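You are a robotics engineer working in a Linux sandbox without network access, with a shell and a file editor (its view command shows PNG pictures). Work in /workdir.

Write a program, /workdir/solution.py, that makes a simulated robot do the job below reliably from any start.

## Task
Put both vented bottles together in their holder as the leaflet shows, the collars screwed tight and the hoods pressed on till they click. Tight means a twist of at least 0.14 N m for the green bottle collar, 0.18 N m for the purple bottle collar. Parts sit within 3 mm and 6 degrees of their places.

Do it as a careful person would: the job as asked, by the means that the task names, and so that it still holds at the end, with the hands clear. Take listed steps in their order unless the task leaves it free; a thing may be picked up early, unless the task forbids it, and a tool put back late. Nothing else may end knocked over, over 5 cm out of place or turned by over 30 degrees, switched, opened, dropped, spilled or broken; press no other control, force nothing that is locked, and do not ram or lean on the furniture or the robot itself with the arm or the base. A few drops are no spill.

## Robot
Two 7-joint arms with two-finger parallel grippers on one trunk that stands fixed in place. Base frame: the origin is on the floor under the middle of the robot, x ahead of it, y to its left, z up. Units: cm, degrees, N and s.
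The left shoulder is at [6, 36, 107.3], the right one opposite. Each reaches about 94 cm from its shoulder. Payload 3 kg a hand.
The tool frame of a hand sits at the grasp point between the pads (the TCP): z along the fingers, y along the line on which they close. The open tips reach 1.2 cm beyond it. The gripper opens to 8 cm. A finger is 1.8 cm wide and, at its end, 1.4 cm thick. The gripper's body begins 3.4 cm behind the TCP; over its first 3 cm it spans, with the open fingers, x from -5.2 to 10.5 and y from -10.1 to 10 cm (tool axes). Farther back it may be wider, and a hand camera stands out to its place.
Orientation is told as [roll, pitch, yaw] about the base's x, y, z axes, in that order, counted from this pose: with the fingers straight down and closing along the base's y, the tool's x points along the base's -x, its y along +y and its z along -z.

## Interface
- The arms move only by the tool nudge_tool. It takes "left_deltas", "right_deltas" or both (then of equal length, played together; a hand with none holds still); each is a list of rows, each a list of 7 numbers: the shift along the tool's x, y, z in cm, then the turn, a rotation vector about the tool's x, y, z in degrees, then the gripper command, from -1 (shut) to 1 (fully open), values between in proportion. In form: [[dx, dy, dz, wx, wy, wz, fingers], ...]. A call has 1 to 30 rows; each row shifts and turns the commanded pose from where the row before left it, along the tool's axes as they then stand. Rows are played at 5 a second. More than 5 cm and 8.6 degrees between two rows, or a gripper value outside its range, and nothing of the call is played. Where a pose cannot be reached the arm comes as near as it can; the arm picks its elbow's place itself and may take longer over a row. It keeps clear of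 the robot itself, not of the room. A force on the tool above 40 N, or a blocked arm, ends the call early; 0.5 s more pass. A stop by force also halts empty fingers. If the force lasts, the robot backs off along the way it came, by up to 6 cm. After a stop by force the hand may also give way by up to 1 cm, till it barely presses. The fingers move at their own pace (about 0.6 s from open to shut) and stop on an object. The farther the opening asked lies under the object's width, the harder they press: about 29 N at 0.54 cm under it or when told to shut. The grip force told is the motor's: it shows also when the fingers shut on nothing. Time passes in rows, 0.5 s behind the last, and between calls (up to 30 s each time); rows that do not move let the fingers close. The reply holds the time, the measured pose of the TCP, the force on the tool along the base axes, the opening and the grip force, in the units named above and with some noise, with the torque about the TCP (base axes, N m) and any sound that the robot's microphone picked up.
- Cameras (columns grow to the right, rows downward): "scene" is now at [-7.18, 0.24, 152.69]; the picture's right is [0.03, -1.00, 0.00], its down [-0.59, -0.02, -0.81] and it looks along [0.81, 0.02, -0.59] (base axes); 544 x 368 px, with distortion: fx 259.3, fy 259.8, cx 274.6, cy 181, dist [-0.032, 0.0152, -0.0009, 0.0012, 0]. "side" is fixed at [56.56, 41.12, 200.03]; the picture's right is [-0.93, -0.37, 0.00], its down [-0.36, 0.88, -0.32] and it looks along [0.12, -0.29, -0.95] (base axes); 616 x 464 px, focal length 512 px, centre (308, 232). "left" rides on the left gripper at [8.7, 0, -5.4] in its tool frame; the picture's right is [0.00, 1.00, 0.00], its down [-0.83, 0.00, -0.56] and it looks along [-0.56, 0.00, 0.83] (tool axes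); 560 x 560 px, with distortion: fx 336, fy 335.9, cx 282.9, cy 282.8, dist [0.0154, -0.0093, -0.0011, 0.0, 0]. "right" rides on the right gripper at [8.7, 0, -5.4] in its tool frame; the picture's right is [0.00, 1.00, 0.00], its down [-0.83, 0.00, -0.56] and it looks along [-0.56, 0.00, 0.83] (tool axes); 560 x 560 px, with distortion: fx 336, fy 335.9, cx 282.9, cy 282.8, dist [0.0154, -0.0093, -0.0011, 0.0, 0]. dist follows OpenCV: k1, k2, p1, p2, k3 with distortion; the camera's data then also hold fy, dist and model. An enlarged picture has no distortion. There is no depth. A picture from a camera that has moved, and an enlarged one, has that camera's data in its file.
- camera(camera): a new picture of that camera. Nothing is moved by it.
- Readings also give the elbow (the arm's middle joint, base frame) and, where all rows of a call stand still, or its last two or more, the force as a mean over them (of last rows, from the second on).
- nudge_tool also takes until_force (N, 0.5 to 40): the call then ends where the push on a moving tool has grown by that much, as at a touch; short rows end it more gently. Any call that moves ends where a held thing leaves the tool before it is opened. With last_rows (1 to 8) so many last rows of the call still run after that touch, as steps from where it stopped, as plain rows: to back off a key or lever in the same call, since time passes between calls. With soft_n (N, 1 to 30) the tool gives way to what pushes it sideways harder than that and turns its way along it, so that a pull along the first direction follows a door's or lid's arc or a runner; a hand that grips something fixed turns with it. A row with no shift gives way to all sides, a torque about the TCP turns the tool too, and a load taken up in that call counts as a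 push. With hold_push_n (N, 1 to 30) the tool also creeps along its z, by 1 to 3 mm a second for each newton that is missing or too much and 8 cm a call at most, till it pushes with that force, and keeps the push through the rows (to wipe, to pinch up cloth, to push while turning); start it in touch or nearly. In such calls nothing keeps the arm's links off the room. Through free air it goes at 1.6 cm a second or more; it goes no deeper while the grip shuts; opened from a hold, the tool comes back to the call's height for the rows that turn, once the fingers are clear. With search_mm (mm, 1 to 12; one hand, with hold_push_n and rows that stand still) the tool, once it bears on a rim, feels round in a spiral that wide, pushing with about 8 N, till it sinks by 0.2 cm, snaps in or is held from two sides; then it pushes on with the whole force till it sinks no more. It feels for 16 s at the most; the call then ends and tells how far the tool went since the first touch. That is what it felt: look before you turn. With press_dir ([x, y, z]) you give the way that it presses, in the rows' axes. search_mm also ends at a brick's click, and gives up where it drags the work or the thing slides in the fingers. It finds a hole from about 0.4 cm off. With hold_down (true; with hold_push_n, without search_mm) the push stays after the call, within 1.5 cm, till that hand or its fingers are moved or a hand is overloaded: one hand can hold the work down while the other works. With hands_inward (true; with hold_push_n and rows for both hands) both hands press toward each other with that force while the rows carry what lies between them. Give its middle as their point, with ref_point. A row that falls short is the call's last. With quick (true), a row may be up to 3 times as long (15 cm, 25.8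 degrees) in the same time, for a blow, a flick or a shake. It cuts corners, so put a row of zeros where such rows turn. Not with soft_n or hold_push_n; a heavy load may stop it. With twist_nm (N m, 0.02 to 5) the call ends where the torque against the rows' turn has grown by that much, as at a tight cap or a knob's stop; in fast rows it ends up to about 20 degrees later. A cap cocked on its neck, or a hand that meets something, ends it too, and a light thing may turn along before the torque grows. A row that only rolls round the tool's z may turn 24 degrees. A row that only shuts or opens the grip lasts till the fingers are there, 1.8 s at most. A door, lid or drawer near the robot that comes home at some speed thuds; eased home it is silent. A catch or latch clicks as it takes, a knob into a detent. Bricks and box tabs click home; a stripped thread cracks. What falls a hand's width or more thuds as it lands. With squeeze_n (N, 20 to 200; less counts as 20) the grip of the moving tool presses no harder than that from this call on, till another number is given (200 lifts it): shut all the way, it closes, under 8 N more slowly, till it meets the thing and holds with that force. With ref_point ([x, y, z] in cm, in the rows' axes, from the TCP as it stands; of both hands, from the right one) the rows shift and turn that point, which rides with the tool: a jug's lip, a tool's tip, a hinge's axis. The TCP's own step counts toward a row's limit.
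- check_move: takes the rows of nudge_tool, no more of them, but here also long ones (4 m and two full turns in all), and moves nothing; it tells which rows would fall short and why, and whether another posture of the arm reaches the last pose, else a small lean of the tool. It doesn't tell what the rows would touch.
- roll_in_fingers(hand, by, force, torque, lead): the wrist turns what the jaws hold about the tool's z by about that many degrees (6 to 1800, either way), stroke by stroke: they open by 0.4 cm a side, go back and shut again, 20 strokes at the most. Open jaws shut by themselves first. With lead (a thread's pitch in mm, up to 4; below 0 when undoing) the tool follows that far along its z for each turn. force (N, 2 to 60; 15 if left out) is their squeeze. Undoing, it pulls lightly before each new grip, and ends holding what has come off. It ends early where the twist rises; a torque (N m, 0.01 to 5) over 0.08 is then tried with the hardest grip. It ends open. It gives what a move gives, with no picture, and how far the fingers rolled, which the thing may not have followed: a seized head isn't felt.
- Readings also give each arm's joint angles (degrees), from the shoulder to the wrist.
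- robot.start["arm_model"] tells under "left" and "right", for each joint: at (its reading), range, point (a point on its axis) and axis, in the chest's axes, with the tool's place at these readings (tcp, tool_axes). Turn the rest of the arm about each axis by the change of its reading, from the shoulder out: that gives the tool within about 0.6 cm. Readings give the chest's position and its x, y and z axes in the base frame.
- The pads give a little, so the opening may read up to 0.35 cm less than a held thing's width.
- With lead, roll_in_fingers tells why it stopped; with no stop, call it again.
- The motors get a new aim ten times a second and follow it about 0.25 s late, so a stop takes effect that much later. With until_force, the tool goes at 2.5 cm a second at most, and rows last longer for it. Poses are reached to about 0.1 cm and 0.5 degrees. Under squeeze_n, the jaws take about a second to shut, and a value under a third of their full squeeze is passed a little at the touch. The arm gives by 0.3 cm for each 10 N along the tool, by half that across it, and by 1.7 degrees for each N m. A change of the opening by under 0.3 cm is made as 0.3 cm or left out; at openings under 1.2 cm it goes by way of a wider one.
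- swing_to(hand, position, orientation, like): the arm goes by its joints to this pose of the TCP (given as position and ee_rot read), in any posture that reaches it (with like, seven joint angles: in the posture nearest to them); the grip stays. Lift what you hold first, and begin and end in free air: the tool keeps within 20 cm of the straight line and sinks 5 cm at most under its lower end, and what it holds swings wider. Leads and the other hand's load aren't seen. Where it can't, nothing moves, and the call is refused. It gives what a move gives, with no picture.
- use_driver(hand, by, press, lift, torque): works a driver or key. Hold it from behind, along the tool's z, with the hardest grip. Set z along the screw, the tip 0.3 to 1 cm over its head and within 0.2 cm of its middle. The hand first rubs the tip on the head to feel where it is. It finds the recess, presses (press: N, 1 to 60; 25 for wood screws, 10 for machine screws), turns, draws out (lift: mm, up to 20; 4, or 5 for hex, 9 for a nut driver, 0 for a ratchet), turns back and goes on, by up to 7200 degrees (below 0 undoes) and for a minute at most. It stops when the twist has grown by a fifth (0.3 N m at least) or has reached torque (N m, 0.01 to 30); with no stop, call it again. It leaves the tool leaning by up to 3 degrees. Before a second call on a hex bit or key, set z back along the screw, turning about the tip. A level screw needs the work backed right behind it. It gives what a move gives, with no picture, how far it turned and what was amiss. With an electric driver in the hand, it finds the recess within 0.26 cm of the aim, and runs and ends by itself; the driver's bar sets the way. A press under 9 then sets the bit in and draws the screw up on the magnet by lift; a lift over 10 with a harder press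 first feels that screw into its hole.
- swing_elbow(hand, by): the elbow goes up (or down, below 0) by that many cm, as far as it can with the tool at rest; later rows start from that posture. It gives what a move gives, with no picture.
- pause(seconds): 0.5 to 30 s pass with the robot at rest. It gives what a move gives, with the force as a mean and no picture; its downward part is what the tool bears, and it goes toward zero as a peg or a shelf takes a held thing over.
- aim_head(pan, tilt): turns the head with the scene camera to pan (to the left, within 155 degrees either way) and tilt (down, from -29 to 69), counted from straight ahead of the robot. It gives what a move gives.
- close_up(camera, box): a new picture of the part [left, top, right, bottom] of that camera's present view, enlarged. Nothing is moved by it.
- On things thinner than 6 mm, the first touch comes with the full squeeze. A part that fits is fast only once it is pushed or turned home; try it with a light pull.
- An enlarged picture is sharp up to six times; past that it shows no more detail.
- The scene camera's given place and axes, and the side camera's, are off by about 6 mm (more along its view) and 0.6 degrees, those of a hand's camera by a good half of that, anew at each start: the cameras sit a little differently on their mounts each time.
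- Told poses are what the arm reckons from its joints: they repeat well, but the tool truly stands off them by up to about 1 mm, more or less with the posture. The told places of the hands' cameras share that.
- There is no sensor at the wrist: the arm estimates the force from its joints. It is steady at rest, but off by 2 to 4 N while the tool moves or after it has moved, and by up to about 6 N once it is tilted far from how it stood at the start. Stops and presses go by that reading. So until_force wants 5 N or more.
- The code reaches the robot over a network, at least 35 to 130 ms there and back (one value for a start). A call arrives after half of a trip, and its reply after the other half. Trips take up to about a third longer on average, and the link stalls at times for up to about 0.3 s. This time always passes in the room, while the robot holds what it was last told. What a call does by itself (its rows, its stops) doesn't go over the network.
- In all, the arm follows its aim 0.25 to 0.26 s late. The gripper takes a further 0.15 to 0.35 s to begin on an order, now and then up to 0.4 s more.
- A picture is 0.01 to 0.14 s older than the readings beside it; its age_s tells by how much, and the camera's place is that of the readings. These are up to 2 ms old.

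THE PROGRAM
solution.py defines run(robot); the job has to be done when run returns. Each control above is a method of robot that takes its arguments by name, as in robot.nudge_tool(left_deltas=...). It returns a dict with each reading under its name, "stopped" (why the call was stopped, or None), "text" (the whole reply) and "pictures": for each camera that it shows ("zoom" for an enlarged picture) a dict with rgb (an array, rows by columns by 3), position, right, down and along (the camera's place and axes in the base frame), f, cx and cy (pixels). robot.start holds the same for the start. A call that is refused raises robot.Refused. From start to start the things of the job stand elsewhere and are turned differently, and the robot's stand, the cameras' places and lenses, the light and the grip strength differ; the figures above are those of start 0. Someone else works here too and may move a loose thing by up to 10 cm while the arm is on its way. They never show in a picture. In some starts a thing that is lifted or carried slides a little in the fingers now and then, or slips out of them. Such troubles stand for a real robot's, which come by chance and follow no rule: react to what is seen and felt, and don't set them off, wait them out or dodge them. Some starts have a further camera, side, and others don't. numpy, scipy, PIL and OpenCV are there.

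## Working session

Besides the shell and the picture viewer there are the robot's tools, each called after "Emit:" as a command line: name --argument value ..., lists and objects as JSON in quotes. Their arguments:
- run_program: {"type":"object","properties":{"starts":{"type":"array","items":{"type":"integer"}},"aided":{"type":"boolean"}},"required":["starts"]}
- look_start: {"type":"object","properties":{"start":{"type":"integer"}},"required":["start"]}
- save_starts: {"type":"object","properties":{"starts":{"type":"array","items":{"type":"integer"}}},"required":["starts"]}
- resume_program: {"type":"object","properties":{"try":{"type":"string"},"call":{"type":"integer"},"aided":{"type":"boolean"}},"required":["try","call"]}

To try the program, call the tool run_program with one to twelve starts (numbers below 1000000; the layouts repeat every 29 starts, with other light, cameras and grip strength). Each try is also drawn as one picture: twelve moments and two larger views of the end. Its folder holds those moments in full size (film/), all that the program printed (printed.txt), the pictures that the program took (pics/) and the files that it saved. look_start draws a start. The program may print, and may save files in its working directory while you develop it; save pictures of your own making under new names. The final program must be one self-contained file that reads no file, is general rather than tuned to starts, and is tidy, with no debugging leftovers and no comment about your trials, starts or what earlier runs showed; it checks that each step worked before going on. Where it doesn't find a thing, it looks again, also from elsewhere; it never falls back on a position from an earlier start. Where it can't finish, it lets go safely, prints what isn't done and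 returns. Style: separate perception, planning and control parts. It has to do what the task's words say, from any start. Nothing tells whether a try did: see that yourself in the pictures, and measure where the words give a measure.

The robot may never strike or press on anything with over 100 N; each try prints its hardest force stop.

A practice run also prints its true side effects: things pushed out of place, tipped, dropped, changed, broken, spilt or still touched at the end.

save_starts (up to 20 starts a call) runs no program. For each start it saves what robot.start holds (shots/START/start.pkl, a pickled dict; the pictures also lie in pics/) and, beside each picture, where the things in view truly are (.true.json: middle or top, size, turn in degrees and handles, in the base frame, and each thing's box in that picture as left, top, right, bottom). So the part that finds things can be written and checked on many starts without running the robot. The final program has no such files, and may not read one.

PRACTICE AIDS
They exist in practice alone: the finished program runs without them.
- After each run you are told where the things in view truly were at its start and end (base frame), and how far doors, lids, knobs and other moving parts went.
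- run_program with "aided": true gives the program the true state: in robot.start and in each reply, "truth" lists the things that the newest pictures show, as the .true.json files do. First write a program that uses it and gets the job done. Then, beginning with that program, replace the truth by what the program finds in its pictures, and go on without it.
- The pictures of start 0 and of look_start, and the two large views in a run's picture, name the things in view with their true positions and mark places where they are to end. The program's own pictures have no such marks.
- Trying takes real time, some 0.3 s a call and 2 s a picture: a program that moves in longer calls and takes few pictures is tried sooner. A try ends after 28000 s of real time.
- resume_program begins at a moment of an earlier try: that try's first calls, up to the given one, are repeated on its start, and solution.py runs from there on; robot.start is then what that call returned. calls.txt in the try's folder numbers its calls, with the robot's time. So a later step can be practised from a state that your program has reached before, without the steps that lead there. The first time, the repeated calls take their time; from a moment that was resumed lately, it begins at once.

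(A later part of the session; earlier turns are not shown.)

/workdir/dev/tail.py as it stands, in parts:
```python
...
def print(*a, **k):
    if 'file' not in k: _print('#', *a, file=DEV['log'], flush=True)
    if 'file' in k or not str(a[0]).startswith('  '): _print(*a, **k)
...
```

Emit:
run_program --starts '[27,28,300,301,302,303,304,305,306,307,308,309]'

```text
start 27: the program ran to its end; ended at 718 s after 441 calls; force stops 0; side effects: none; picture: runs/077_start27/film.png
truly, at the start (base frame, cm): twin bottle holder middle [72.5, 1.9, 92.8], turned -118.0 degrees; tall vented bottle middle [74.9, 31.9, 98.1], turned -91.0 degrees; wide vent tube middle [75.5, 39.8, 98.1], turned 179.0 degrees; wide latex teat middle [67.3, 24.0, 93.4], turned 179.0 degrees; short vented bottle middle [81.3, -26.6, 96.6], turned -81.0 degrees; narrow vent tube middle [83.0, -34.4, 96.6], turned -171.0 degrees; narrow latex teat middle [72.6, -19.9, 93.4], turned -171.0 degrees; green bottle collar middle [74.8, 23.4, 92.5], turned 179.0 degrees; green teat hood middle [66.9, 32.0, 93.6], turned 179.0 degrees; purple bottle collar middle [79.9, -18.2, 92.5], turned -171.0 degrees; purple teat hood middle [73.4, -27.9, 93.6], turned -171.0 degrees; short bottle rack middle [77.3, -26.7, 94.7], turned -81.0 degrees; tall bottle rack middle [70.9, 31.4, 96.2], turned -91.0 degrees
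truly, at the end (base frame, cm): twin bottle holder middle [72.5, 2.0, 92.8], turned -118.0 degrees; tall vented bottle middle [74.9, 6.7, 98.5], turned -128.0 degrees; wide vent tube middle [74.9, 6.8, 101.0], turned 140.0 degrees; wide latex teat middle [74.9, 6.8, 107.5], turned 140.0 degrees; short vented bottle middle [70.1, -2.6, 97.0], turned -60.0 degrees; narrow vent tube middle [70.1, -2.6, 99.5], turned -145.0 degrees; narrow latex teat middle [70.1, -2.6, 104.5], turned -150.0 degrees; green bottle collar middle [74.9, 6.7, 105.3], turned -5.0 degrees; green teat hood middle [74.9, 6.7, 108.0], turned 159.0 degrees; purple bottle collar middle [70.1, -2.6, 102.2], turned 39.0 degrees; purple teat hood middle [70.1, -2.6, 105.0], turned -151.0 degrees; tall bottle rack middle [70.9, 31.4, 96.2], turned -91.0 degrees; short bottle rack middle [77.3, -26.7, 94.7], turned -81.0 degrees
Both bottles are together.

start 28: the program ran to its end; ended at 887 s after 565 calls; force stops 0; side effects: none; picture: runs/077_start28/film.png
truly, at the start (base frame, cm): twin bottle holder middle [76.9, 3.6, 92.8], turned -77.0 degrees; tall vented bottle middle [75.1, 29.1, 98.1], turned -88.0 degrees; wide vent tube middle [75.3, 37.1, 98.1], turned -178.0 degrees; wide latex teat middle [67.9, 20.8, 93.4], turned -178.0 degrees; short vented bottle middle [76.6, -23.9, 96.6], turned -96.0 degrees; narrow vent tube middle [76.3, -31.9, 96.6], turned 174.0 degrees; narrow latex teat middle [70.0, -15.2, 93.4], turned 174.0 degrees; green bottle collar middle [75.4, 20.6, 92.5], turned -178.0 degrees; green teat hood middle [67.1, 28.8, 93.6], turned -178.0 degrees; purple bottle collar middle [77.5, -15.5, 92.5], turned 174.0 degrees; purple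 teat hood middle [68.7, -23.1, 93.6], turned 174.0 degrees; short bottle rack middle [72.7, -23.0, 94.7], turned -96.0 degrees; tall bottle rack middle [71.1, 28.5, 96.2], turned -88.0 degrees; bottle leaflet middle [91.5, 38.5, 104.3], turned -90.0 degrees; coffee bean dish middle [94.0, -18.0, 93.3], turned -90.0 degrees; dark coffee pod middle [91.0, -34.0, 92.3], turned -90.0 degrees
truly, at the end (base frame, cm): twin bottle holder middle [74.9, 3.6, 92.8], turned -99.0 degrees; tall vented bottle middle [75.7, 8.6, 98.5], turned -116.0 degrees; wide vent tube middle [75.7, 8.6, 101.0], turned 157.0 degrees; wide latex teat middle [75.7, 8.6, 107.5], turned 142.0 degrees; short vented bottle middle [74.0, -1.5, 97.0], turned -81.0 degrees; narrow vent tube middle [74.0, -1.5, 99.5], turned -172.0 degrees; narrow latex teat middle [74.0, -1.6, 104.5], turned 163.0 degrees; green bottle collar middle [75.7, 8.6, 105.2], turned -58.0 degrees; green teat hood middle [75.7, 8.6, 108.0], turned 167.0 degrees; purple bottle collar middle [74.0, -1.5, 102.2], turned -82.0 degrees; purple teat hood middle [74.0, -1.5, 105.0], turned -170.0 degrees; tall bottle rack middle [71.1, 28.4, 96.2], turned -88.0 degrees; short bottle rack middle [72.7, -23.0, 94.7], turned -96.0 degrees
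Trouble: the purple collar has been moved
Both bottles are together.

start 300: the program ran to its end; ended at 838 s after 553 calls; force stops 0; side effects: none; picture: runs/077_start300/film.png
truly, at the start (base frame, cm): twin bottle holder middle [71.3, -1.0, 92.8], turned -92.0 degrees; tall vented bottle middle [75.7, 27.6, 98.1], turned -89.0 degrees; wide vent tube middle [76.0, 35.6, 98.1], turned -179.0 degrees; wide latex teat middle [68.3, 19.5, 93.4], turned -179.0 degrees; short vented bottle middle [79.5, -27.6, 96.6], turned -97.0 degrees; narrow vent tube middle [79.0, -35.6, 96.6], turned 173.0 degrees; narrow latex teat middle [73.1, -18.7, 93.4], turned 173.0 degrees; green bottle collar middle [75.9, 19.1, 92.5], turned -179.0 degrees; green teat hood middle [67.7, 27.4, 93.6], turned -179.0 degrees; purple bottle collar middle [80.6, -19.2, 92.5], turned 173.0 degrees; purple teat hood middle [71.6, -26.6, 93.6], turned 173.0 degrees; short bottle rack middle [75.6, -26.6, 94.7], turned -97.0 degrees; tall bottle rack middle [71.7, 27.0, 96.2], turned -89.0 degrees; bottle leaflet middle [91.5, 38.5, 104.3], turned -90.0 degrees; dark coffee pod middle [91.0, -34.0, 92.3], turned -90.0 degrees; mild coffee pod middle [91.0, -39.5, 92.3], turned -90.0 degrees
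truly, at the end (base frame, cm): twin bottle holder middle [71.2, -1.0, 92.8], turned -92.0 degrees; tall vented bottle middle [71.4, 4.2, 98.5], turned -128.0 degrees; wide vent tube middle [71.4, 4.2, 101.0], turned 154.0 degrees; wide latex teat middle [71.4, 4.2, 107.5], turned 142.0 degrees; short vented bottle middle [70.9, -6.1, 97.0], turned -81.0 degrees; narrow vent tube middle [70.9, -6.1, 99.5], turned -165.0 degrees; narrow latex teat middle [70.9, -6.1, 104.5], turned 165.0 degrees; green bottle collar middle [71.4, 4.2, 105.3], turned -8.0 degrees; green teat hood middle [71.4, 4.2, 108.0], turned 167.0 degrees; purple bottle collar middle [70.9, -6.1, 102.2], turned -41.0 degrees; purple teat hood middle [70.9, -6.1, 105.0], turned -173.0 degrees; tall bottle rack middle [71.6, 27.0, 96.2], turned -89.0 degrees; short bottle rack middle [75.6, -26.6, 94.7], turned -97.0 degrees
Both bottles are together.

start 301: the program ran to its end; ended at 780 s after 509 calls; force stops 0; side effects: none; picture: runs/077_start301/film.png
truly, at the start (base frame, cm): twin bottle holder middle [72.0, 3.4, 92.8], turned -95.0 degrees; tall vented bottle middle [75.1, 29.0, 98.1], turned -90.0 degrees; wide vent tube middle [75.6, 37.0, 98.1], turned -180.0 degrees; wide latex teat middle [67.7, 20.9, 93.4], turned -180.0 degrees; short vented bottle middle [79.0, -22.2, 96.6], turned -86.0 degrees; narrow vent tube middle [80.0, -30.1, 96.6], turned -176.0 degrees; narrow latex teat middle [70.9, -14.7, 93.4], turned -176.0 degrees; green bottle collar middle [75.2, 20.5, 92.5], turned -180.0 degrees; green teat hood middle [67.1, 28.9, 93.6], turned -180.0 degrees; purple bottle collar middle [78.4, -13.7, 92.5], turned -176.0 degrees; purple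 teat hood middle [71.0, -22.8, 93.6], turned -176.0 degrees; short bottle rack middle [74.9, -22.0, 94.7], turned -86.0 degrees; tall bottle rack middle [71.1, 28.5, 96.2], turned -90.0 degrees
truly, at the end (base frame, cm): twin bottle holder middle [72.0, 3.4, 92.8], turned -95.0 degrees; tall vented bottle middle [72.5, 8.5, 98.5], turned -127.0 degrees; wide vent tube middle [72.5, 8.5, 101.0], turned 159.0 degrees; wide latex teat middle [72.5, 8.6, 107.5], turned -158.0 degrees; short vented bottle middle [71.5, -1.6, 97.0], turned -76.0 degrees; narrow vent tube middle [71.5, -1.6, 99.5], turned -175.0 degrees; narrow latex teat middle [71.5, -1.6, 104.5], turned -161.0 degrees; green bottle collar middle [72.5, 8.5, 105.3], turned 18.0 degrees; green teat hood middle [72.5, 8.5, 108.0], turned 160.0 degrees; purple bottle collar middle [71.5, -1.6, 102.2], turned -49.0 degrees; purple teat hood middle [71.5, -1.6, 105.0], turned -156.0 degrees; tall bottle rack middle [71.1, 28.5, 96.2], turned -90.0 degrees; short bottle rack middle [74.9, -22.0, 94.7], turned -86.0 degrees
Both bottles are together.

start 302: the program ran to its end; ended at 874 s after 557 calls; force stops 0; side effects: none; picture: runs/077_start302/film.png
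truly, at the start (base frame, cm): twin bottle holder middle [76.1, 2.2, 92.8], turned -87.0 degrees; tall vented bottle middle [76.5, 29.0, 98.1], turned -90.0 degrees; wide vent tube middle [77.0, 37.0, 98.1], turned 180.0 degrees; wide latex teat middle [69.0, 21.0, 93.4], turned 180.0 degrees; short vented bottle middle [78.2, -25.0, 96.6], turned -104.0 degrees; narrow vent tube middle [76.7, -32.9, 96.6], turned 166.0 degrees; narrow latex teat middle [72.9, -15.4, 93.4], turned 166.0 degrees; green bottle collar middle [76.5, 20.5, 92.5], turned 180.0 degrees; green teat hood middle [68.5, 29.0, 93.6], turned 180.0 degrees; purple bottle collar middle [80.3, -16.8, 92.5], turned 166.0 degrees; purple teat hood middle [70.4, -23.0, 93.6], turned 166.0 degrees; tall bottle rack middle [72.5, 28.5, 96.2], turned -90.0 degrees
truly, at the end (base frame, cm): twin bottle holder middle [80.1, 2.8, 92.8], turned -103.0 degrees; tall vented bottle middle [81.2, 7.9, 98.5], turned -122.0 degrees; wide vent tube middle [81.2, 7.9, 101.0], turned 168.0 degrees; wide latex teat middle [81.3, 8.0, 107.5], turned 145.0 degrees; short vented bottle middle [78.9, -2.1, 97.0], turned -93.0 degrees; narrow vent tube middle [78.9, -2.1, 99.5], turned 179.0 degrees; narrow latex teat middle [78.9, -2.1, 104.5], turned 148.0 degrees; green bottle collar middle [81.2, 7.9, 105.2], turned -131.0 degrees; green teat hood middle [81.2, 7.9, 108.0], turned -179.0 degrees; purple bottle collar middle [78.9, -2.1, 102.2], turned -21.0 degrees; purple teat hood middle [78.9, -2.1, 105.0], turned -179.0 degrees; tall bottle rack middle [72.5, 29.0, 96.2], turned -90.0 degrees; short bottle rack middle [74.4, -23.5, 94.7], turned -104.0 degrees
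Trouble: the holder has been moved
Trouble: the green bottle has shifted
Trouble: the green hood has shifted
Both bottles are together.

start 303: the program ran to its end; ended at 747 s after 484 calls; force stops 0; side effects: none; picture: runs/077_start303/film.png
truly, at the start (base frame, cm): twin bottle holder middle [70.3, 5.2, 92.8], turned -86.0 degrees; tall vented bottle middle [75.5, 32.1, 98.1], turned -89.0 degrees; wide vent tube middle [75.9, 40.1, 98.1], turned -179.0 degrees; wide latex teat middle [68.1, 24.0, 93.4], turned -179.0 degrees; short vented bottle middle [79.9, -25.0, 96.6], turned -82.0 degrees; narrow vent tube middle [81.5, -32.8, 96.6], turned -172.0 degrees; narrow latex teat middle [71.4, -18.1, 93.4], turned -172.0 degrees; green bottle collar middle [75.6, 23.6, 92.5], turned -179.0 degrees; green teat hood middle [67.5, 32.0, 93.6], turned -179.0 degrees; purple bottle collar middle [78.8, -16.5, 92.5], turned -172.0 degrees; purple teat hood middle [72.0, -26.1, 93.6], turned -172.0 degrees; short bottle rack middle [75.9, -25.0, 94.7], turned -82.0 degrees; tall bottle rack middle [71.5, 31.5, 96.2], turned -89.0 degrees
truly, at the end (base frame, cm): twin bottle holder middle [70.3, 5.2, 92.8], turned -86.0 degrees; tall vented bottle middle [70.0, 10.3, 98.5], turned -122.0 degrees; wide vent tube middle [70.0, 10.3, 101.0], turned 146.0 degrees; wide latex teat middle [70.0, 10.2, 107.5], turned 143.0 degrees; short vented bottle middle [70.8, 0.0, 97.0], turned -70.0 degrees; narrow vent tube middle [70.8, 0.0, 99.5], turned -149.0 degrees; narrow latex teat middle [70.8, -0.1, 104.5], turned -144.0 degrees; green bottle collar middle [70.0, 10.3, 105.2], turned -48.0 degrees; green teat hood middle [70.0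, 10.3, 108.0], turned 171.0 degrees; purple bottle collar middle [70.8, 0.0, 102.2], turned 4.0 degrees; purple teat hood middle [70.8, 0.0, 105.0], turned -151.0 degrees; tall bottle rack middle [71.5, 31.4, 96.2], turned -89.0 degrees; short bottle rack middle [75.9, -25.0, 94.7], turned -82.0 degrees
Both bottles are together.

start 304: the program ran to its end; ended at 757 s after 496 calls; force stops 0; side effects: none; picture: runs/077_start304/film.png
truly, at the start (base frame, cm): twin bottle holder middle [69.2, 4.4, 92.8], turned -101.0 degrees; tall vented bottle middle [76.3, 30.3, 98.1], turned -91.0 degrees; wide vent tube middle [76.9, 38.3, 98.1], turned 179.0 degrees; wide latex teat middle [68.6, 22.5, 93.4], turned 179.0 degrees; short vented bottle middle [80.2, -21.5, 96.6], turned -92.0 degrees; narrow vent tube middle [80.4, -29.6, 96.6], turned 178.0 degrees; narrow latex teat middle [72.9, -13.3, 93.4], turned 178.0 degrees; green bottle collar middle [76.1, 21.8, 92.5], turned 179.0 degrees; green teat hood middle [68.3, 30.5, 93.6], turned 179.0 degrees; purple bottle collar middle [80.5, -13.0, 92.5], turned 178.0 degrees; purple teat hood middle [72.2, -21.3, 93.6], turned 178.0 degrees; tall bottle rack middle [72.3, 29.9, 96.2], turned -91.0 degrees; short bottle rack middle [76.2, -20.9, 94.7], turned -92.0 degrees; bottle leaflet middle [91.5, 38.5, 104.3], turned -90.0 degrees
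truly, at the end (base frame, cm): twin bottle holder middle [69.2, 4.4, 92.8], turned -101.0 degrees; tall vented bottle middle [70.2, 9.6, 98.5], turned -128.0 degrees; wide vent tube middle [70.1, 9.6, 101.0], turned 155.0 degrees; wide latex teat middle [70.1, 9.6, 107.5], turned -165.0 degrees; short vented bottle middle [68.2, -0.6, 97.0], turned -77.0 degrees; narrow vent tube middle [68.2, -0.7, 99.5], turned -165.0 degrees; narrow latex teat middle [68.2, -0.6, 104.5], turned 160.0 degrees; green bottle collar middle [70.2, 9.6, 105.2], turned -83.0 degrees; green teat hood middle [70.2, 9.6, 108.0], turned 163.0 degrees; purple bottle collar middle [68.2, -0.6, 102.2], turned -70.0 degrees; purple teat hood middle [68.2, -0.6, 105.0], turned -167.0 degrees; tall bottle rack middle [72.3, 29.9, 96.2], turned -91.0 degrees; short bottle rack middle [76.2, -20.9, 94.7], turned -92.0 degrees
Both bottles are together.

start 305: the program ran to its end; ended at 768 s after 489 calls; force stops 0; side effects: none; picture: runs/077_start305/film.png
truly, at the start (base frame, cm): twin bottle holder middle [70.3, 3.4, 92.8], turned -85.0 degrees; tall vented bottle middle [75.0, 28.9, 98.1], turned -89.0 degrees; wide vent tube middle [75.4, 36.9, 98.1], turned -179.0 degrees; wide latex teat middle [67.6, 20.9, 93.4], turned -179.0 degrees; short vented bottle middle [75.0, -26.8, 96.6], turned -89.0 degrees; narrow vent tube middle [75.7, -34.8, 96.6], turned -179.0 degrees; narrow latex teat middle [67.4, -19.0, 93.4], turned -179.0 degrees; green bottle collar middle [75.1, 20.4, 92.5], turned -179.0 degrees; green teat hood middle [67.0, 28.9, 93.6], turned -179.0 degrees; purple bottle collar middle [74.9, -18.3, 92.5], turned -179.0 degrees;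 purple teat hood middle [67.0, -27.0, 93.6], turned -179.0 degrees; short bottle rack middle [71.0, -26.4, 94.7], turned -89.0 degrees; tall bottle rack middle [71.0, 28.4, 96.2], turned -89.0 degrees; dark coffee pod middle [91.0, -34.0, 92.3], turned -90.0 degrees
truly, at the end (base frame, cm): twin bottle holder middle [70.3, 3.3, 92.8], turned -85.0 degrees; tall vented bottle middle [69.8, 8.4, 98.5], turned -118.0 degrees; wide vent tube middle [69.9, 8.5, 101.0], turned 158.0 degrees; wide latex teat middle [69.9, 8.4, 107.5], turned -157.0 degrees; short vented bottle middle [70.8, -1.9, 97.0], turned -75.0 degrees; narrow vent tube middle [70.8, -1.9, 99.5], turned -157.0 degrees; narrow latex teat middle [70.8, -2.0, 104.5], turned -149.0 degrees; green bottle collar middle [69.8, 8.4, 105.3], turned -4.0 degrees; green teat hood middle [69.8, 8.4, 108.0], turned 162.0 degrees; purple bottle collar middle [70.8, -1.9, 102.2], turned 13.0 degrees; purple teat hood middle [70.8, -1.9, 105.0], turned -160.0 degrees; tall bottle rack middle [71.0, 28.4, 96.2], turned -89.0 degrees; short bottle rack middle [71.1, -26.3, 94.7], turned -89.0 degrees
Trouble: the purple hood has been moved
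Both bottles are together.

start 306: the program ran to its end; ended at 838 s after 562 calls; force stops 0; side effects: none; picture: runs/077_start306/film.png
truly, at the start (base frame, cm): twin bottle holder middle [75.4, 3.7, 92.8], turned -81.0 degrees; tall vented bottle middle [76.5, 29.0, 98.1], turned -90.0 degrees; wide vent tube middle [77.0, 37.0, 98.1], turned 180.0 degrees; wide latex teat middle [69.0, 21.0, 93.4], turned 180.0 degrees; short vented bottle middle [79.6, -23.5, 96.6], turned -100.0 degrees; narrow vent tube middle [78.7, -31.5, 96.6], turned 170.0 degrees; narrow latex teat middle [73.6, -14.3, 93.4], turned 170.0 degrees; green bottle collar middle [76.5, 20.5, 92.5], turned 180.0 degrees; green teat hood middle [68.5, 29.0, 93.6], turned 180.0 degrees; purple bottle collar middle [81.1, -15.1, 92.5], turned 170.0 degrees; purple teat hood middle [71.8, -22.1, 93.6], turned 170.0 degrees; tall bottle rack middle [72.5, 28.5, 96.2], turned -90.0 degrees
truly, at the end (base frame, cm): twin bottle holder middle [75.5, 3.9, 92.8], turned -102.0 degrees; tall vented bottle middle [76.5, 8.9, 98.5], turned -110.0 degrees; wide vent tube middle [76.4, 8.9, 101.0], turned 156.0 degrees; wide latex teat middle [76.5, 8.9, 107.5], turned 145.0 degrees; short vented bottle middle [74.4, -1.2, 97.0], turned -89.0 degrees; narrow vent tube middle [74.4, -1.3, 99.5], turned -176.0 degrees; narrow latex teat middle [74.4, -1.3, 104.5], turned 150.0 degrees; green bottle collar middle [76.5, 8.9, 105.2], turned -34.0 degrees; green teat hood middle [76.5, 8.9, 108.0], turned 166.0 degrees; purple bottle collar middle [74.4, -1.2, 102.2], turned -84.0 degrees; purple teat hood middle [74.4, -1.2, 105.0], turned -171.0 degrees; tall bottle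 rack middle [72.5, 28.4, 96.2], turned -90.0 degrees; short bottle rack middle [75.8, -22.3, 94.7], turned -100.0 degrees
Both bottles are together.

start 307: the program ran to its end; ended at 832 s after 559 calls; force stops 0; side effects: none; picture: runs/077_start307/film.png
truly, at the start (base frame, cm): twin bottle holder middle [71.8, 2.3, 92.8], turned -92.0 degrees; tall vented bottle middle [75.8, 28.7, 98.1], turned -91.0 degrees; wide vent tube middle [76.4, 36.7, 98.1], turned 179.0 degrees; wide latex teat middle [68.2, 20.8, 93.4], turned 179.0 degrees; short vented bottle middle [76.1, -23.7, 96.6], turned -91.0 degrees; narrow vent tube middle [76.5, -31.7, 96.6], turned 179.0 degrees; narrow latex teat middle [68.7, -15.6, 93.4], turned 179.0 degrees; green bottle collar middle [75.7, 20.2, 92.5], turned 179.0 degrees; green teat hood middle [67.8, 28.9, 93.6], turned 179.0 degrees; purple bottle collar middle [76.2, -15.2, 92.5], turned 179.0 degrees; purple teat hood middle [68.1, -23.6, 93.6], turned 179.0 degrees; short bottle rack middle [72.1, -23.1, 94.7], turned -91.0 degrees; tall bottle rack middle [71.8, 28.3, 96.2], turned -91.0 degrees
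truly, at the end (base frame, cm): twin bottle holder middle [71.7, 2.3, 92.8], turned -92.0 degrees; tall vented bottle middle [71.8, 7.6, 98.5], turned -129.0 degrees; wide vent tube middle [71.8, 7.6, 101.0], turned 151.0 degrees; wide latex teat middle [71.8, 7.5, 107.5], turned 124.0 degrees; short vented bottle middle [71.5, -2.9, 97.0], turned -78.0 degrees; narrow vent tube middle [71.5, -2.9, 99.5], turned -160.0 degrees; narrow latex teat middle [71.5, -2.8, 104.5], turned 163.0 degrees; green bottle collar middle [71.8, 7.6, 105.2], turned -107.0 degrees; green teat hood middle [71.8, 7.6, 108.0], turned 160.0 degrees; purple bottle collar middle [71.5, -2.9, 102.2], turned 48.0 degrees; purple teat hood middle [71.5, -2.9, 105.0], turned -165.0 degrees; tall bottle rack middle [71.8, 28.3, 96.2], turned -91.0 degrees; short bottle rack middle [72.1, -23.1, 94.7], turned -91.0 degrees
Both bottles are together.

start 308: the program ran to its end; ended at 722 s after 437 calls; force stops 0; side effects: none; picture: runs/077_start308/film.png
truly, at the start (base frame, cm): twin bottle holder middle [69.8, 4.5, 92.8], turned -99.0 degrees; tall vented bottle middle [75.7, 29.2, 98.1], turned -91.0 degrees; wide vent tube middle [76.3, 37.2, 98.1], turned 179.0 degrees; wide latex teat middle [68.1, 21.3, 93.4], turned 179.0 degrees; short vented bottle middle [75.4, -23.1, 96.6], turned -96.0 degrees; narrow vent tube middle [75.1, -31.1, 96.6], turned 174.0 degrees; narrow latex teat middle [68.7, -14.4, 93.4], turned 174.0 degrees; green bottle collar middle [75.6, 20.7, 92.5], turned 179.0 degrees; green teat hood middle [67.7, 29.3, 93.6], turned 179.0 degrees; purple bottle collar middle [76.2, -14.7, 92.5], turned 174.0 degrees; purple teat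 hood middle [67.4, -22.3, 93.6], turned 174.0 degrees; tall bottle rack middle [71.7, 28.8, 96.2], turned -91.0 degrees; bottle leaflet middle [91.5, 38.5, 104.3], turned -90.0 degrees; short bottle rack middle [71.5, -22.2, 94.7], turned -96.0 degrees
truly, at the end (base frame, cm): twin bottle holder middle [69.9, 4.6, 92.8], turned -99.0 degrees; tall vented bottle middle [70.6, 9.7, 98.5], turned -108.0 degrees; wide vent tube middle [70.6, 9.7, 101.0], turned 157.0 degrees; wide latex teat middle [70.6, 9.7, 107.5], turned -158.0 degrees; short vented bottle middle [69.2, -0.5, 97.0], turned -74.0 degrees; narrow vent tube middle [69.1, -0.5, 99.5], turned -163.0 degrees; narrow latex teat middle [69.2, -0.6, 104.5], turned 166.0 degrees; green bottle collar middle [70.6, 9.7, 105.3], turned -60.0 degrees; green teat hood middle [70.6, 9.7, 108.0], turned 165.0 degrees; purple bottle collar middle [69.2, -0.5, 102.2], turned -31.0 degrees; purple teat hood middle [69.2, -0.5, 105.0], turned -169.0 degrees; tall bottle rack middle [71.7, 28.8, 96.2], turned -91.0 degrees; short bottle rack middle [71.5, -22.2, 94.7], turned -96.0 degrees
Both bottles are together.

start 309: the program ran to its end; ended at 794 s after 504 calls; force stops 0; side effects: none; picture: runs/077_start309/film.png
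truly, at the start (base frame, cm): twin bottle holder middle [73.7, 4.7, 92.8], turned -99.0 degrees; tall vented bottle middle [75.9, 30.6, 98.1], turned -92.0 degrees; wide vent tube middle [76.7, 38.6, 98.1], turned 178.0 degrees; wide latex teat middle [68.1, 22.9, 93.4], turned 178.0 degrees; short vented bottle middle [80.0, -24.1, 96.6], turned -95.0 degrees; narrow vent tube middle [79.8, -32.2, 96.6], turned 175.0 degrees; narrow latex teat middle [73.2, -15.5, 93.4], turned 175.0 degrees; green bottle collar middle [75.6, 22.1, 92.5], turned 178.0 degrees; green teat hood middle [67.9, 30.9, 93.6], turned 178.0 degrees; purple bottle collar middle [80.7, -15.7, 92.5], turned 175.0 degrees; purple teat hood middle [72.0, -23.5, 93.6], turned 175.0 degrees; short bottle rack middle [76.0, -23.3, 94.7], turned -95.0 degrees; tall bottle rack middle [71.9, 30.2, 96.2], turned -92.0 degrees
truly, at the end (base frame, cm): twin bottle holder middle [73.8, 4.7, 92.8], turned -99.0 degrees; tall vented bottle middle [74.7, 9.9, 98.5], turned -108.0 degrees; wide vent tube middle [74.7, 9.9, 101.0], turned 143.0 degrees; wide latex teat middle [74.7, 9.9, 107.5], turned 138.0 degrees; short vented bottle middle [72.9, -0.4, 97.0], turned -77.0 degrees; narrow vent tube middle [72.9, -0.4, 99.5], turned -169.0 degrees; narrow latex teat middle [72.9, -0.4, 104.5], turned 154.0 degrees; green bottle collar middle [74.7, 9.9, 105.2], turned -77.0 degrees; green teat hood middle [74.7, 9.9, 108.0], turned 164.0 degrees; purple bottle collar middle [72.9, -0.4, 102.2], turned -76.0 degrees; purple teat hood middle [72.9, -0.4, 105.0], turned -163.0 degrees; tall bottle rack middle [71.9, 30.2, 96.2], turned -92.0 degrees; short bottle rack middle [76.0, -23.3, 94.7],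 turned -95.0 degrees
Both bottles are together.
```

```bash
cd /workdir; cmp solution.py runs/077_start309/solution.py && cmp solution.py dev/final_077.py && echo "same file as run 077"; grep -n -i "open(\|pickle\|truth\|trial\|debug\|start [0-9]" solution.py; for s in 27 28 300 301 302 303 304 305 306 307 308 309; do echo "$s: $(tr '\n' '|' < runs/077_start$s/printed.txt)"; done
python - <<'E'
import cv2, glob, numpy as np
ims=[]
for s in (27,28,300,301,302,303,304,305,306,307,308,309):
    im=cv2.imread(sorted(glob.glob(f'runs/077_start{s}/film/*.png'))[-1]); h,w=im.shape[:2]
    c=cv2.resize(im[int(h*.28):int(h*.68),int(w*.3):int(w*.7)],(400,250),interpolation=cv2.INTER_CUBIC)
    cv2.putText(c,str(s),(5,24),0,0.8,(0,0,255),2); ims.append(c)
cv2.imwrite('dev/out/ends_077.png',np.vstack([np.hstack(ims[i:i+4]) for i in (0,4,8)]))
E
```

```text
same file as run 077
27: Both bottles are together.|
28: Trouble: the purple collar has been moved|Both bottles are together.|
300: Both bottles are together.|
301: Both bottles are together.|
302: Trouble: the holder has been moved|Trouble: the green bottle has shifted|Trouble: the green hood has shifted|Both bottles are together.|
303: Both bottles are together.|
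304: Both bottles are together.|
305: Trouble: the purple hood has been moved|Both bottles are together.|
306: Both bottles are together.|
307: Both bottles are together.|
308: Both bottles are together.|
309: Both bottles are together.|
```

View /workdir/runs/077_start302/film.png

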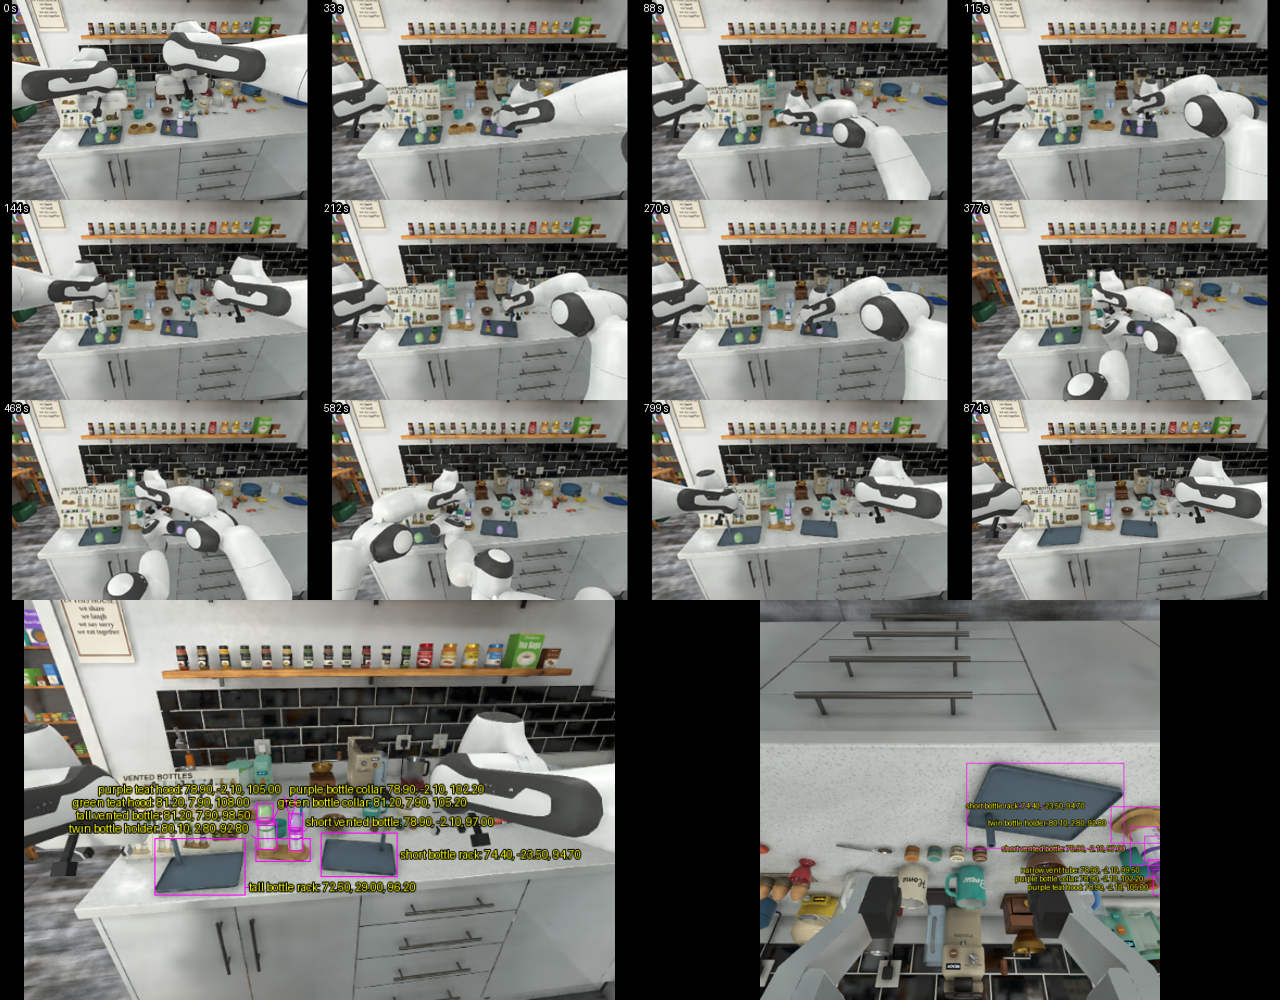

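View /workdir/dev/out/ends_077.png

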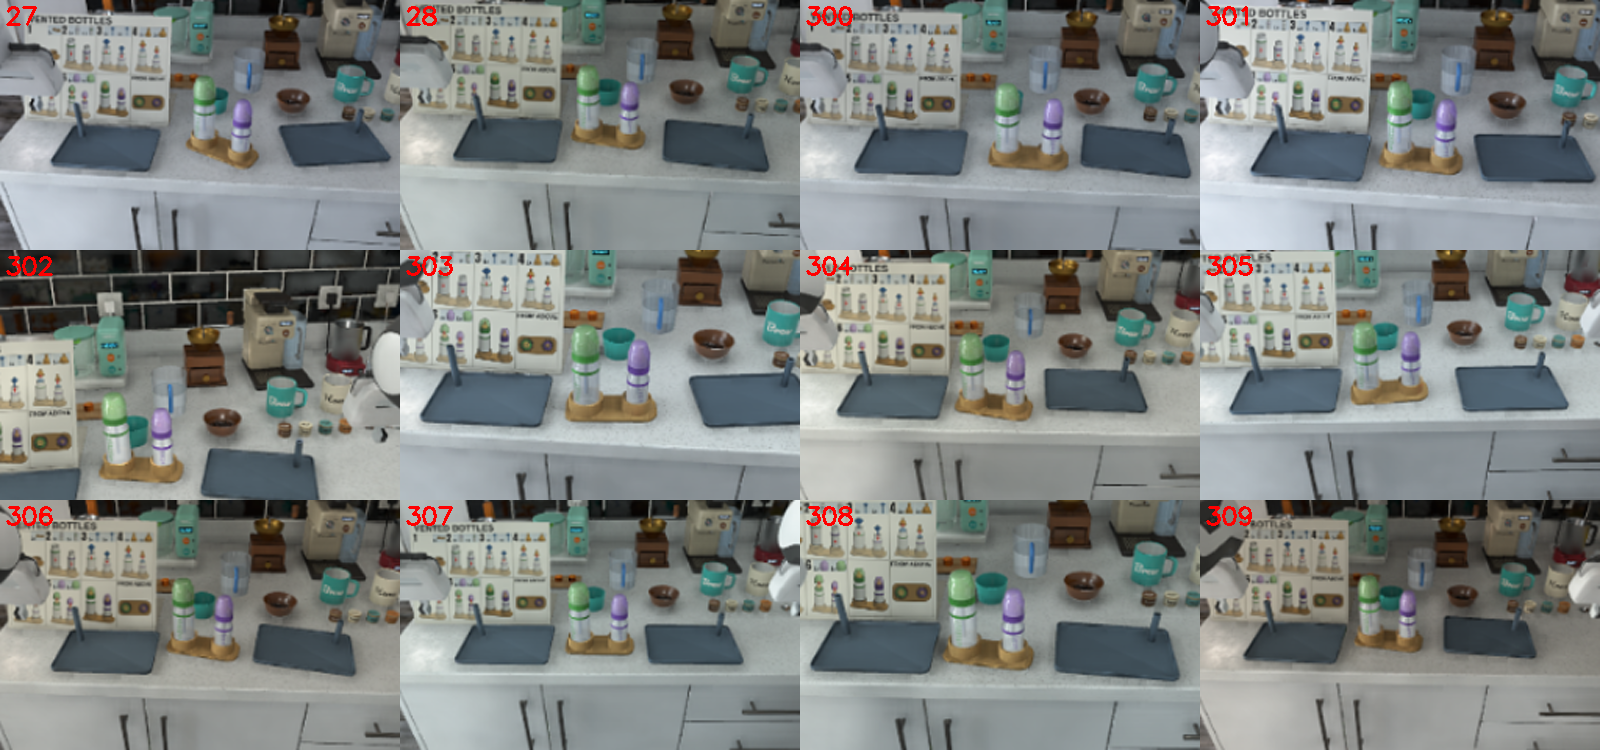

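```bash
cd /workdir; python - <<'E'
import numpy as np
# true end centres from the run's report: holder (x, y, yaw), then bottle, vent, teat, collar, hood of green and of purple
T={27:((72.5,2.0,-118),[(74.9,6.7),(74.9,6.8),(74.9,6.8),(74.9,6.7),(74.9,6.7)],[(70.1,-2.6)]*5),
28:((74.9,3.6,-99),[(75.7,8.6)]*5,[(74.0,-1.5),(74.0,-1.5),(74.0,-1.6),(74.0,-1.5),(74.0,-1.5)]),
300:((71.2,-1.0,-92),[(71.4,4.2)]*5,[(70.9,-6.1)]*5),
301:((72.0,3.4,-95),[(72.5,8.5),(72.5,8.5),(72.5,8.6),(72.5,8.5),(72.5,8.5)],[(71.5,-1.6)]*5),
302:((80.1,2.8,-103),[(81.2,7.9),(81.2,7.9),(81.3,8.0),(81.2,7.9),(81.2,7.9)],[(78.9,-2.1)]*5),
303:((70.3,5.2,-86),[(70.0,10.3),(70.0,10.3),(70.0,10.2),(70.0,10.3),(70.0,10.3)],[(70.8,0),(70.8,0),(70.8,-0.1),(70.8,0),(70.8,0)]),
304:((69.2,4.4,-101),[(70.2,9.6),(70.1,9.6),(70.1,9.6),(70.2,9.6),(70.2,9.6)],[(68.2,-0.6),(68.2,-0.7),(68.2,-0.6),(68.2,-0.6),(68.2,-0.6)]),
305:((70.3,3.3,-85),[(69.8,8.4),(69.9,8.5),(69.9,8.4),(69.8,8.4),(69.8,8.4)],[(70.8,-1.9),(70.8,-1.9),(70.8,-2.0),(70.8,-1.9),(70.8,-1.9)]),
306:((75.5,3.9,-102),[(76.5,8.9),(76.4,8.9),(76.5,8.9),(76.5,8.9),(76.5,8.9)],[(74.4,-1.2),(74.4,-1.3),(74.4,-1.3),(74.4,-1.2),(74.4,-1.2)]),
307:((71.7,2.3,-92),[(71.8,7.6),(71.8,7.6),(71.8,7.5),(71.8,7.6),(71.8,7.6)],[(71.5,-2.9),(71.5,-2.9),(71.5,-2.8),(71.5,-2.9),(71.5,-2.9)]),
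308:((69.9,4.6,-99),[(70.6,9.7)]*5,[(69.2,-0.5),(69.1,-0.5),(69.2,-0.6),(69.2,-0.5),(69.2,-0.5)]),
309:((73.8,4.7,-99),[(74.7,9.9)]*5,[(72.9,-0.4)]*5)}
for s,(h,g,p) in T.items():
    d=5.175*np.array([np.cos(np.radians(h[2])),np.sin(np.radians(h[2]))]); c=np.array(h[:2])
    print(s,'bottle off cup mm %.1f %.1f'%(10*np.linalg.norm(g[0]-(c-d)),10*np.linalg.norm(p[0]-(c+d))),'| part off bottle mm %.1f'%(10*max(np.linalg.norm(np.array(k)-k[0],axis=1).max() for k in (g,p))))
E
```

```text
27 bottle off cup mm 1.3 0.4 | part off bottle mm 1.0
28 bottle off cup mm 1.1 0.9 | part off bottle mm 1.0
300 bottle off cup mm 0.3 1.4 | part off bottle mm 0.0
301 bottle off cup mm 0.7 1.6 | part off bottle mm 1.0
302 bottle off cup mm 0.9 1.5 | part off bottle mm 1.4
303 bottle off cup mm 0.9 1.4 | part off bottle mm 1.0
304 bottle off cup mm 1.2 0.8 | part off bottle mm 1.0
305 bottle off cup mm 0.7 0.7 | part off bottle mm 1.4
306 bottle off cup mm 1.0 0.5 | part off bottle mm 1.0
307 bottle off cup mm 1.5 0.3 | part off bottle mm 1.0
308 bottle off cup mm 1.1 1.1 | part off bottle mm 1.0
309 bottle off cup mm 1.3 0.9 | part off bottle mm 0.0
```

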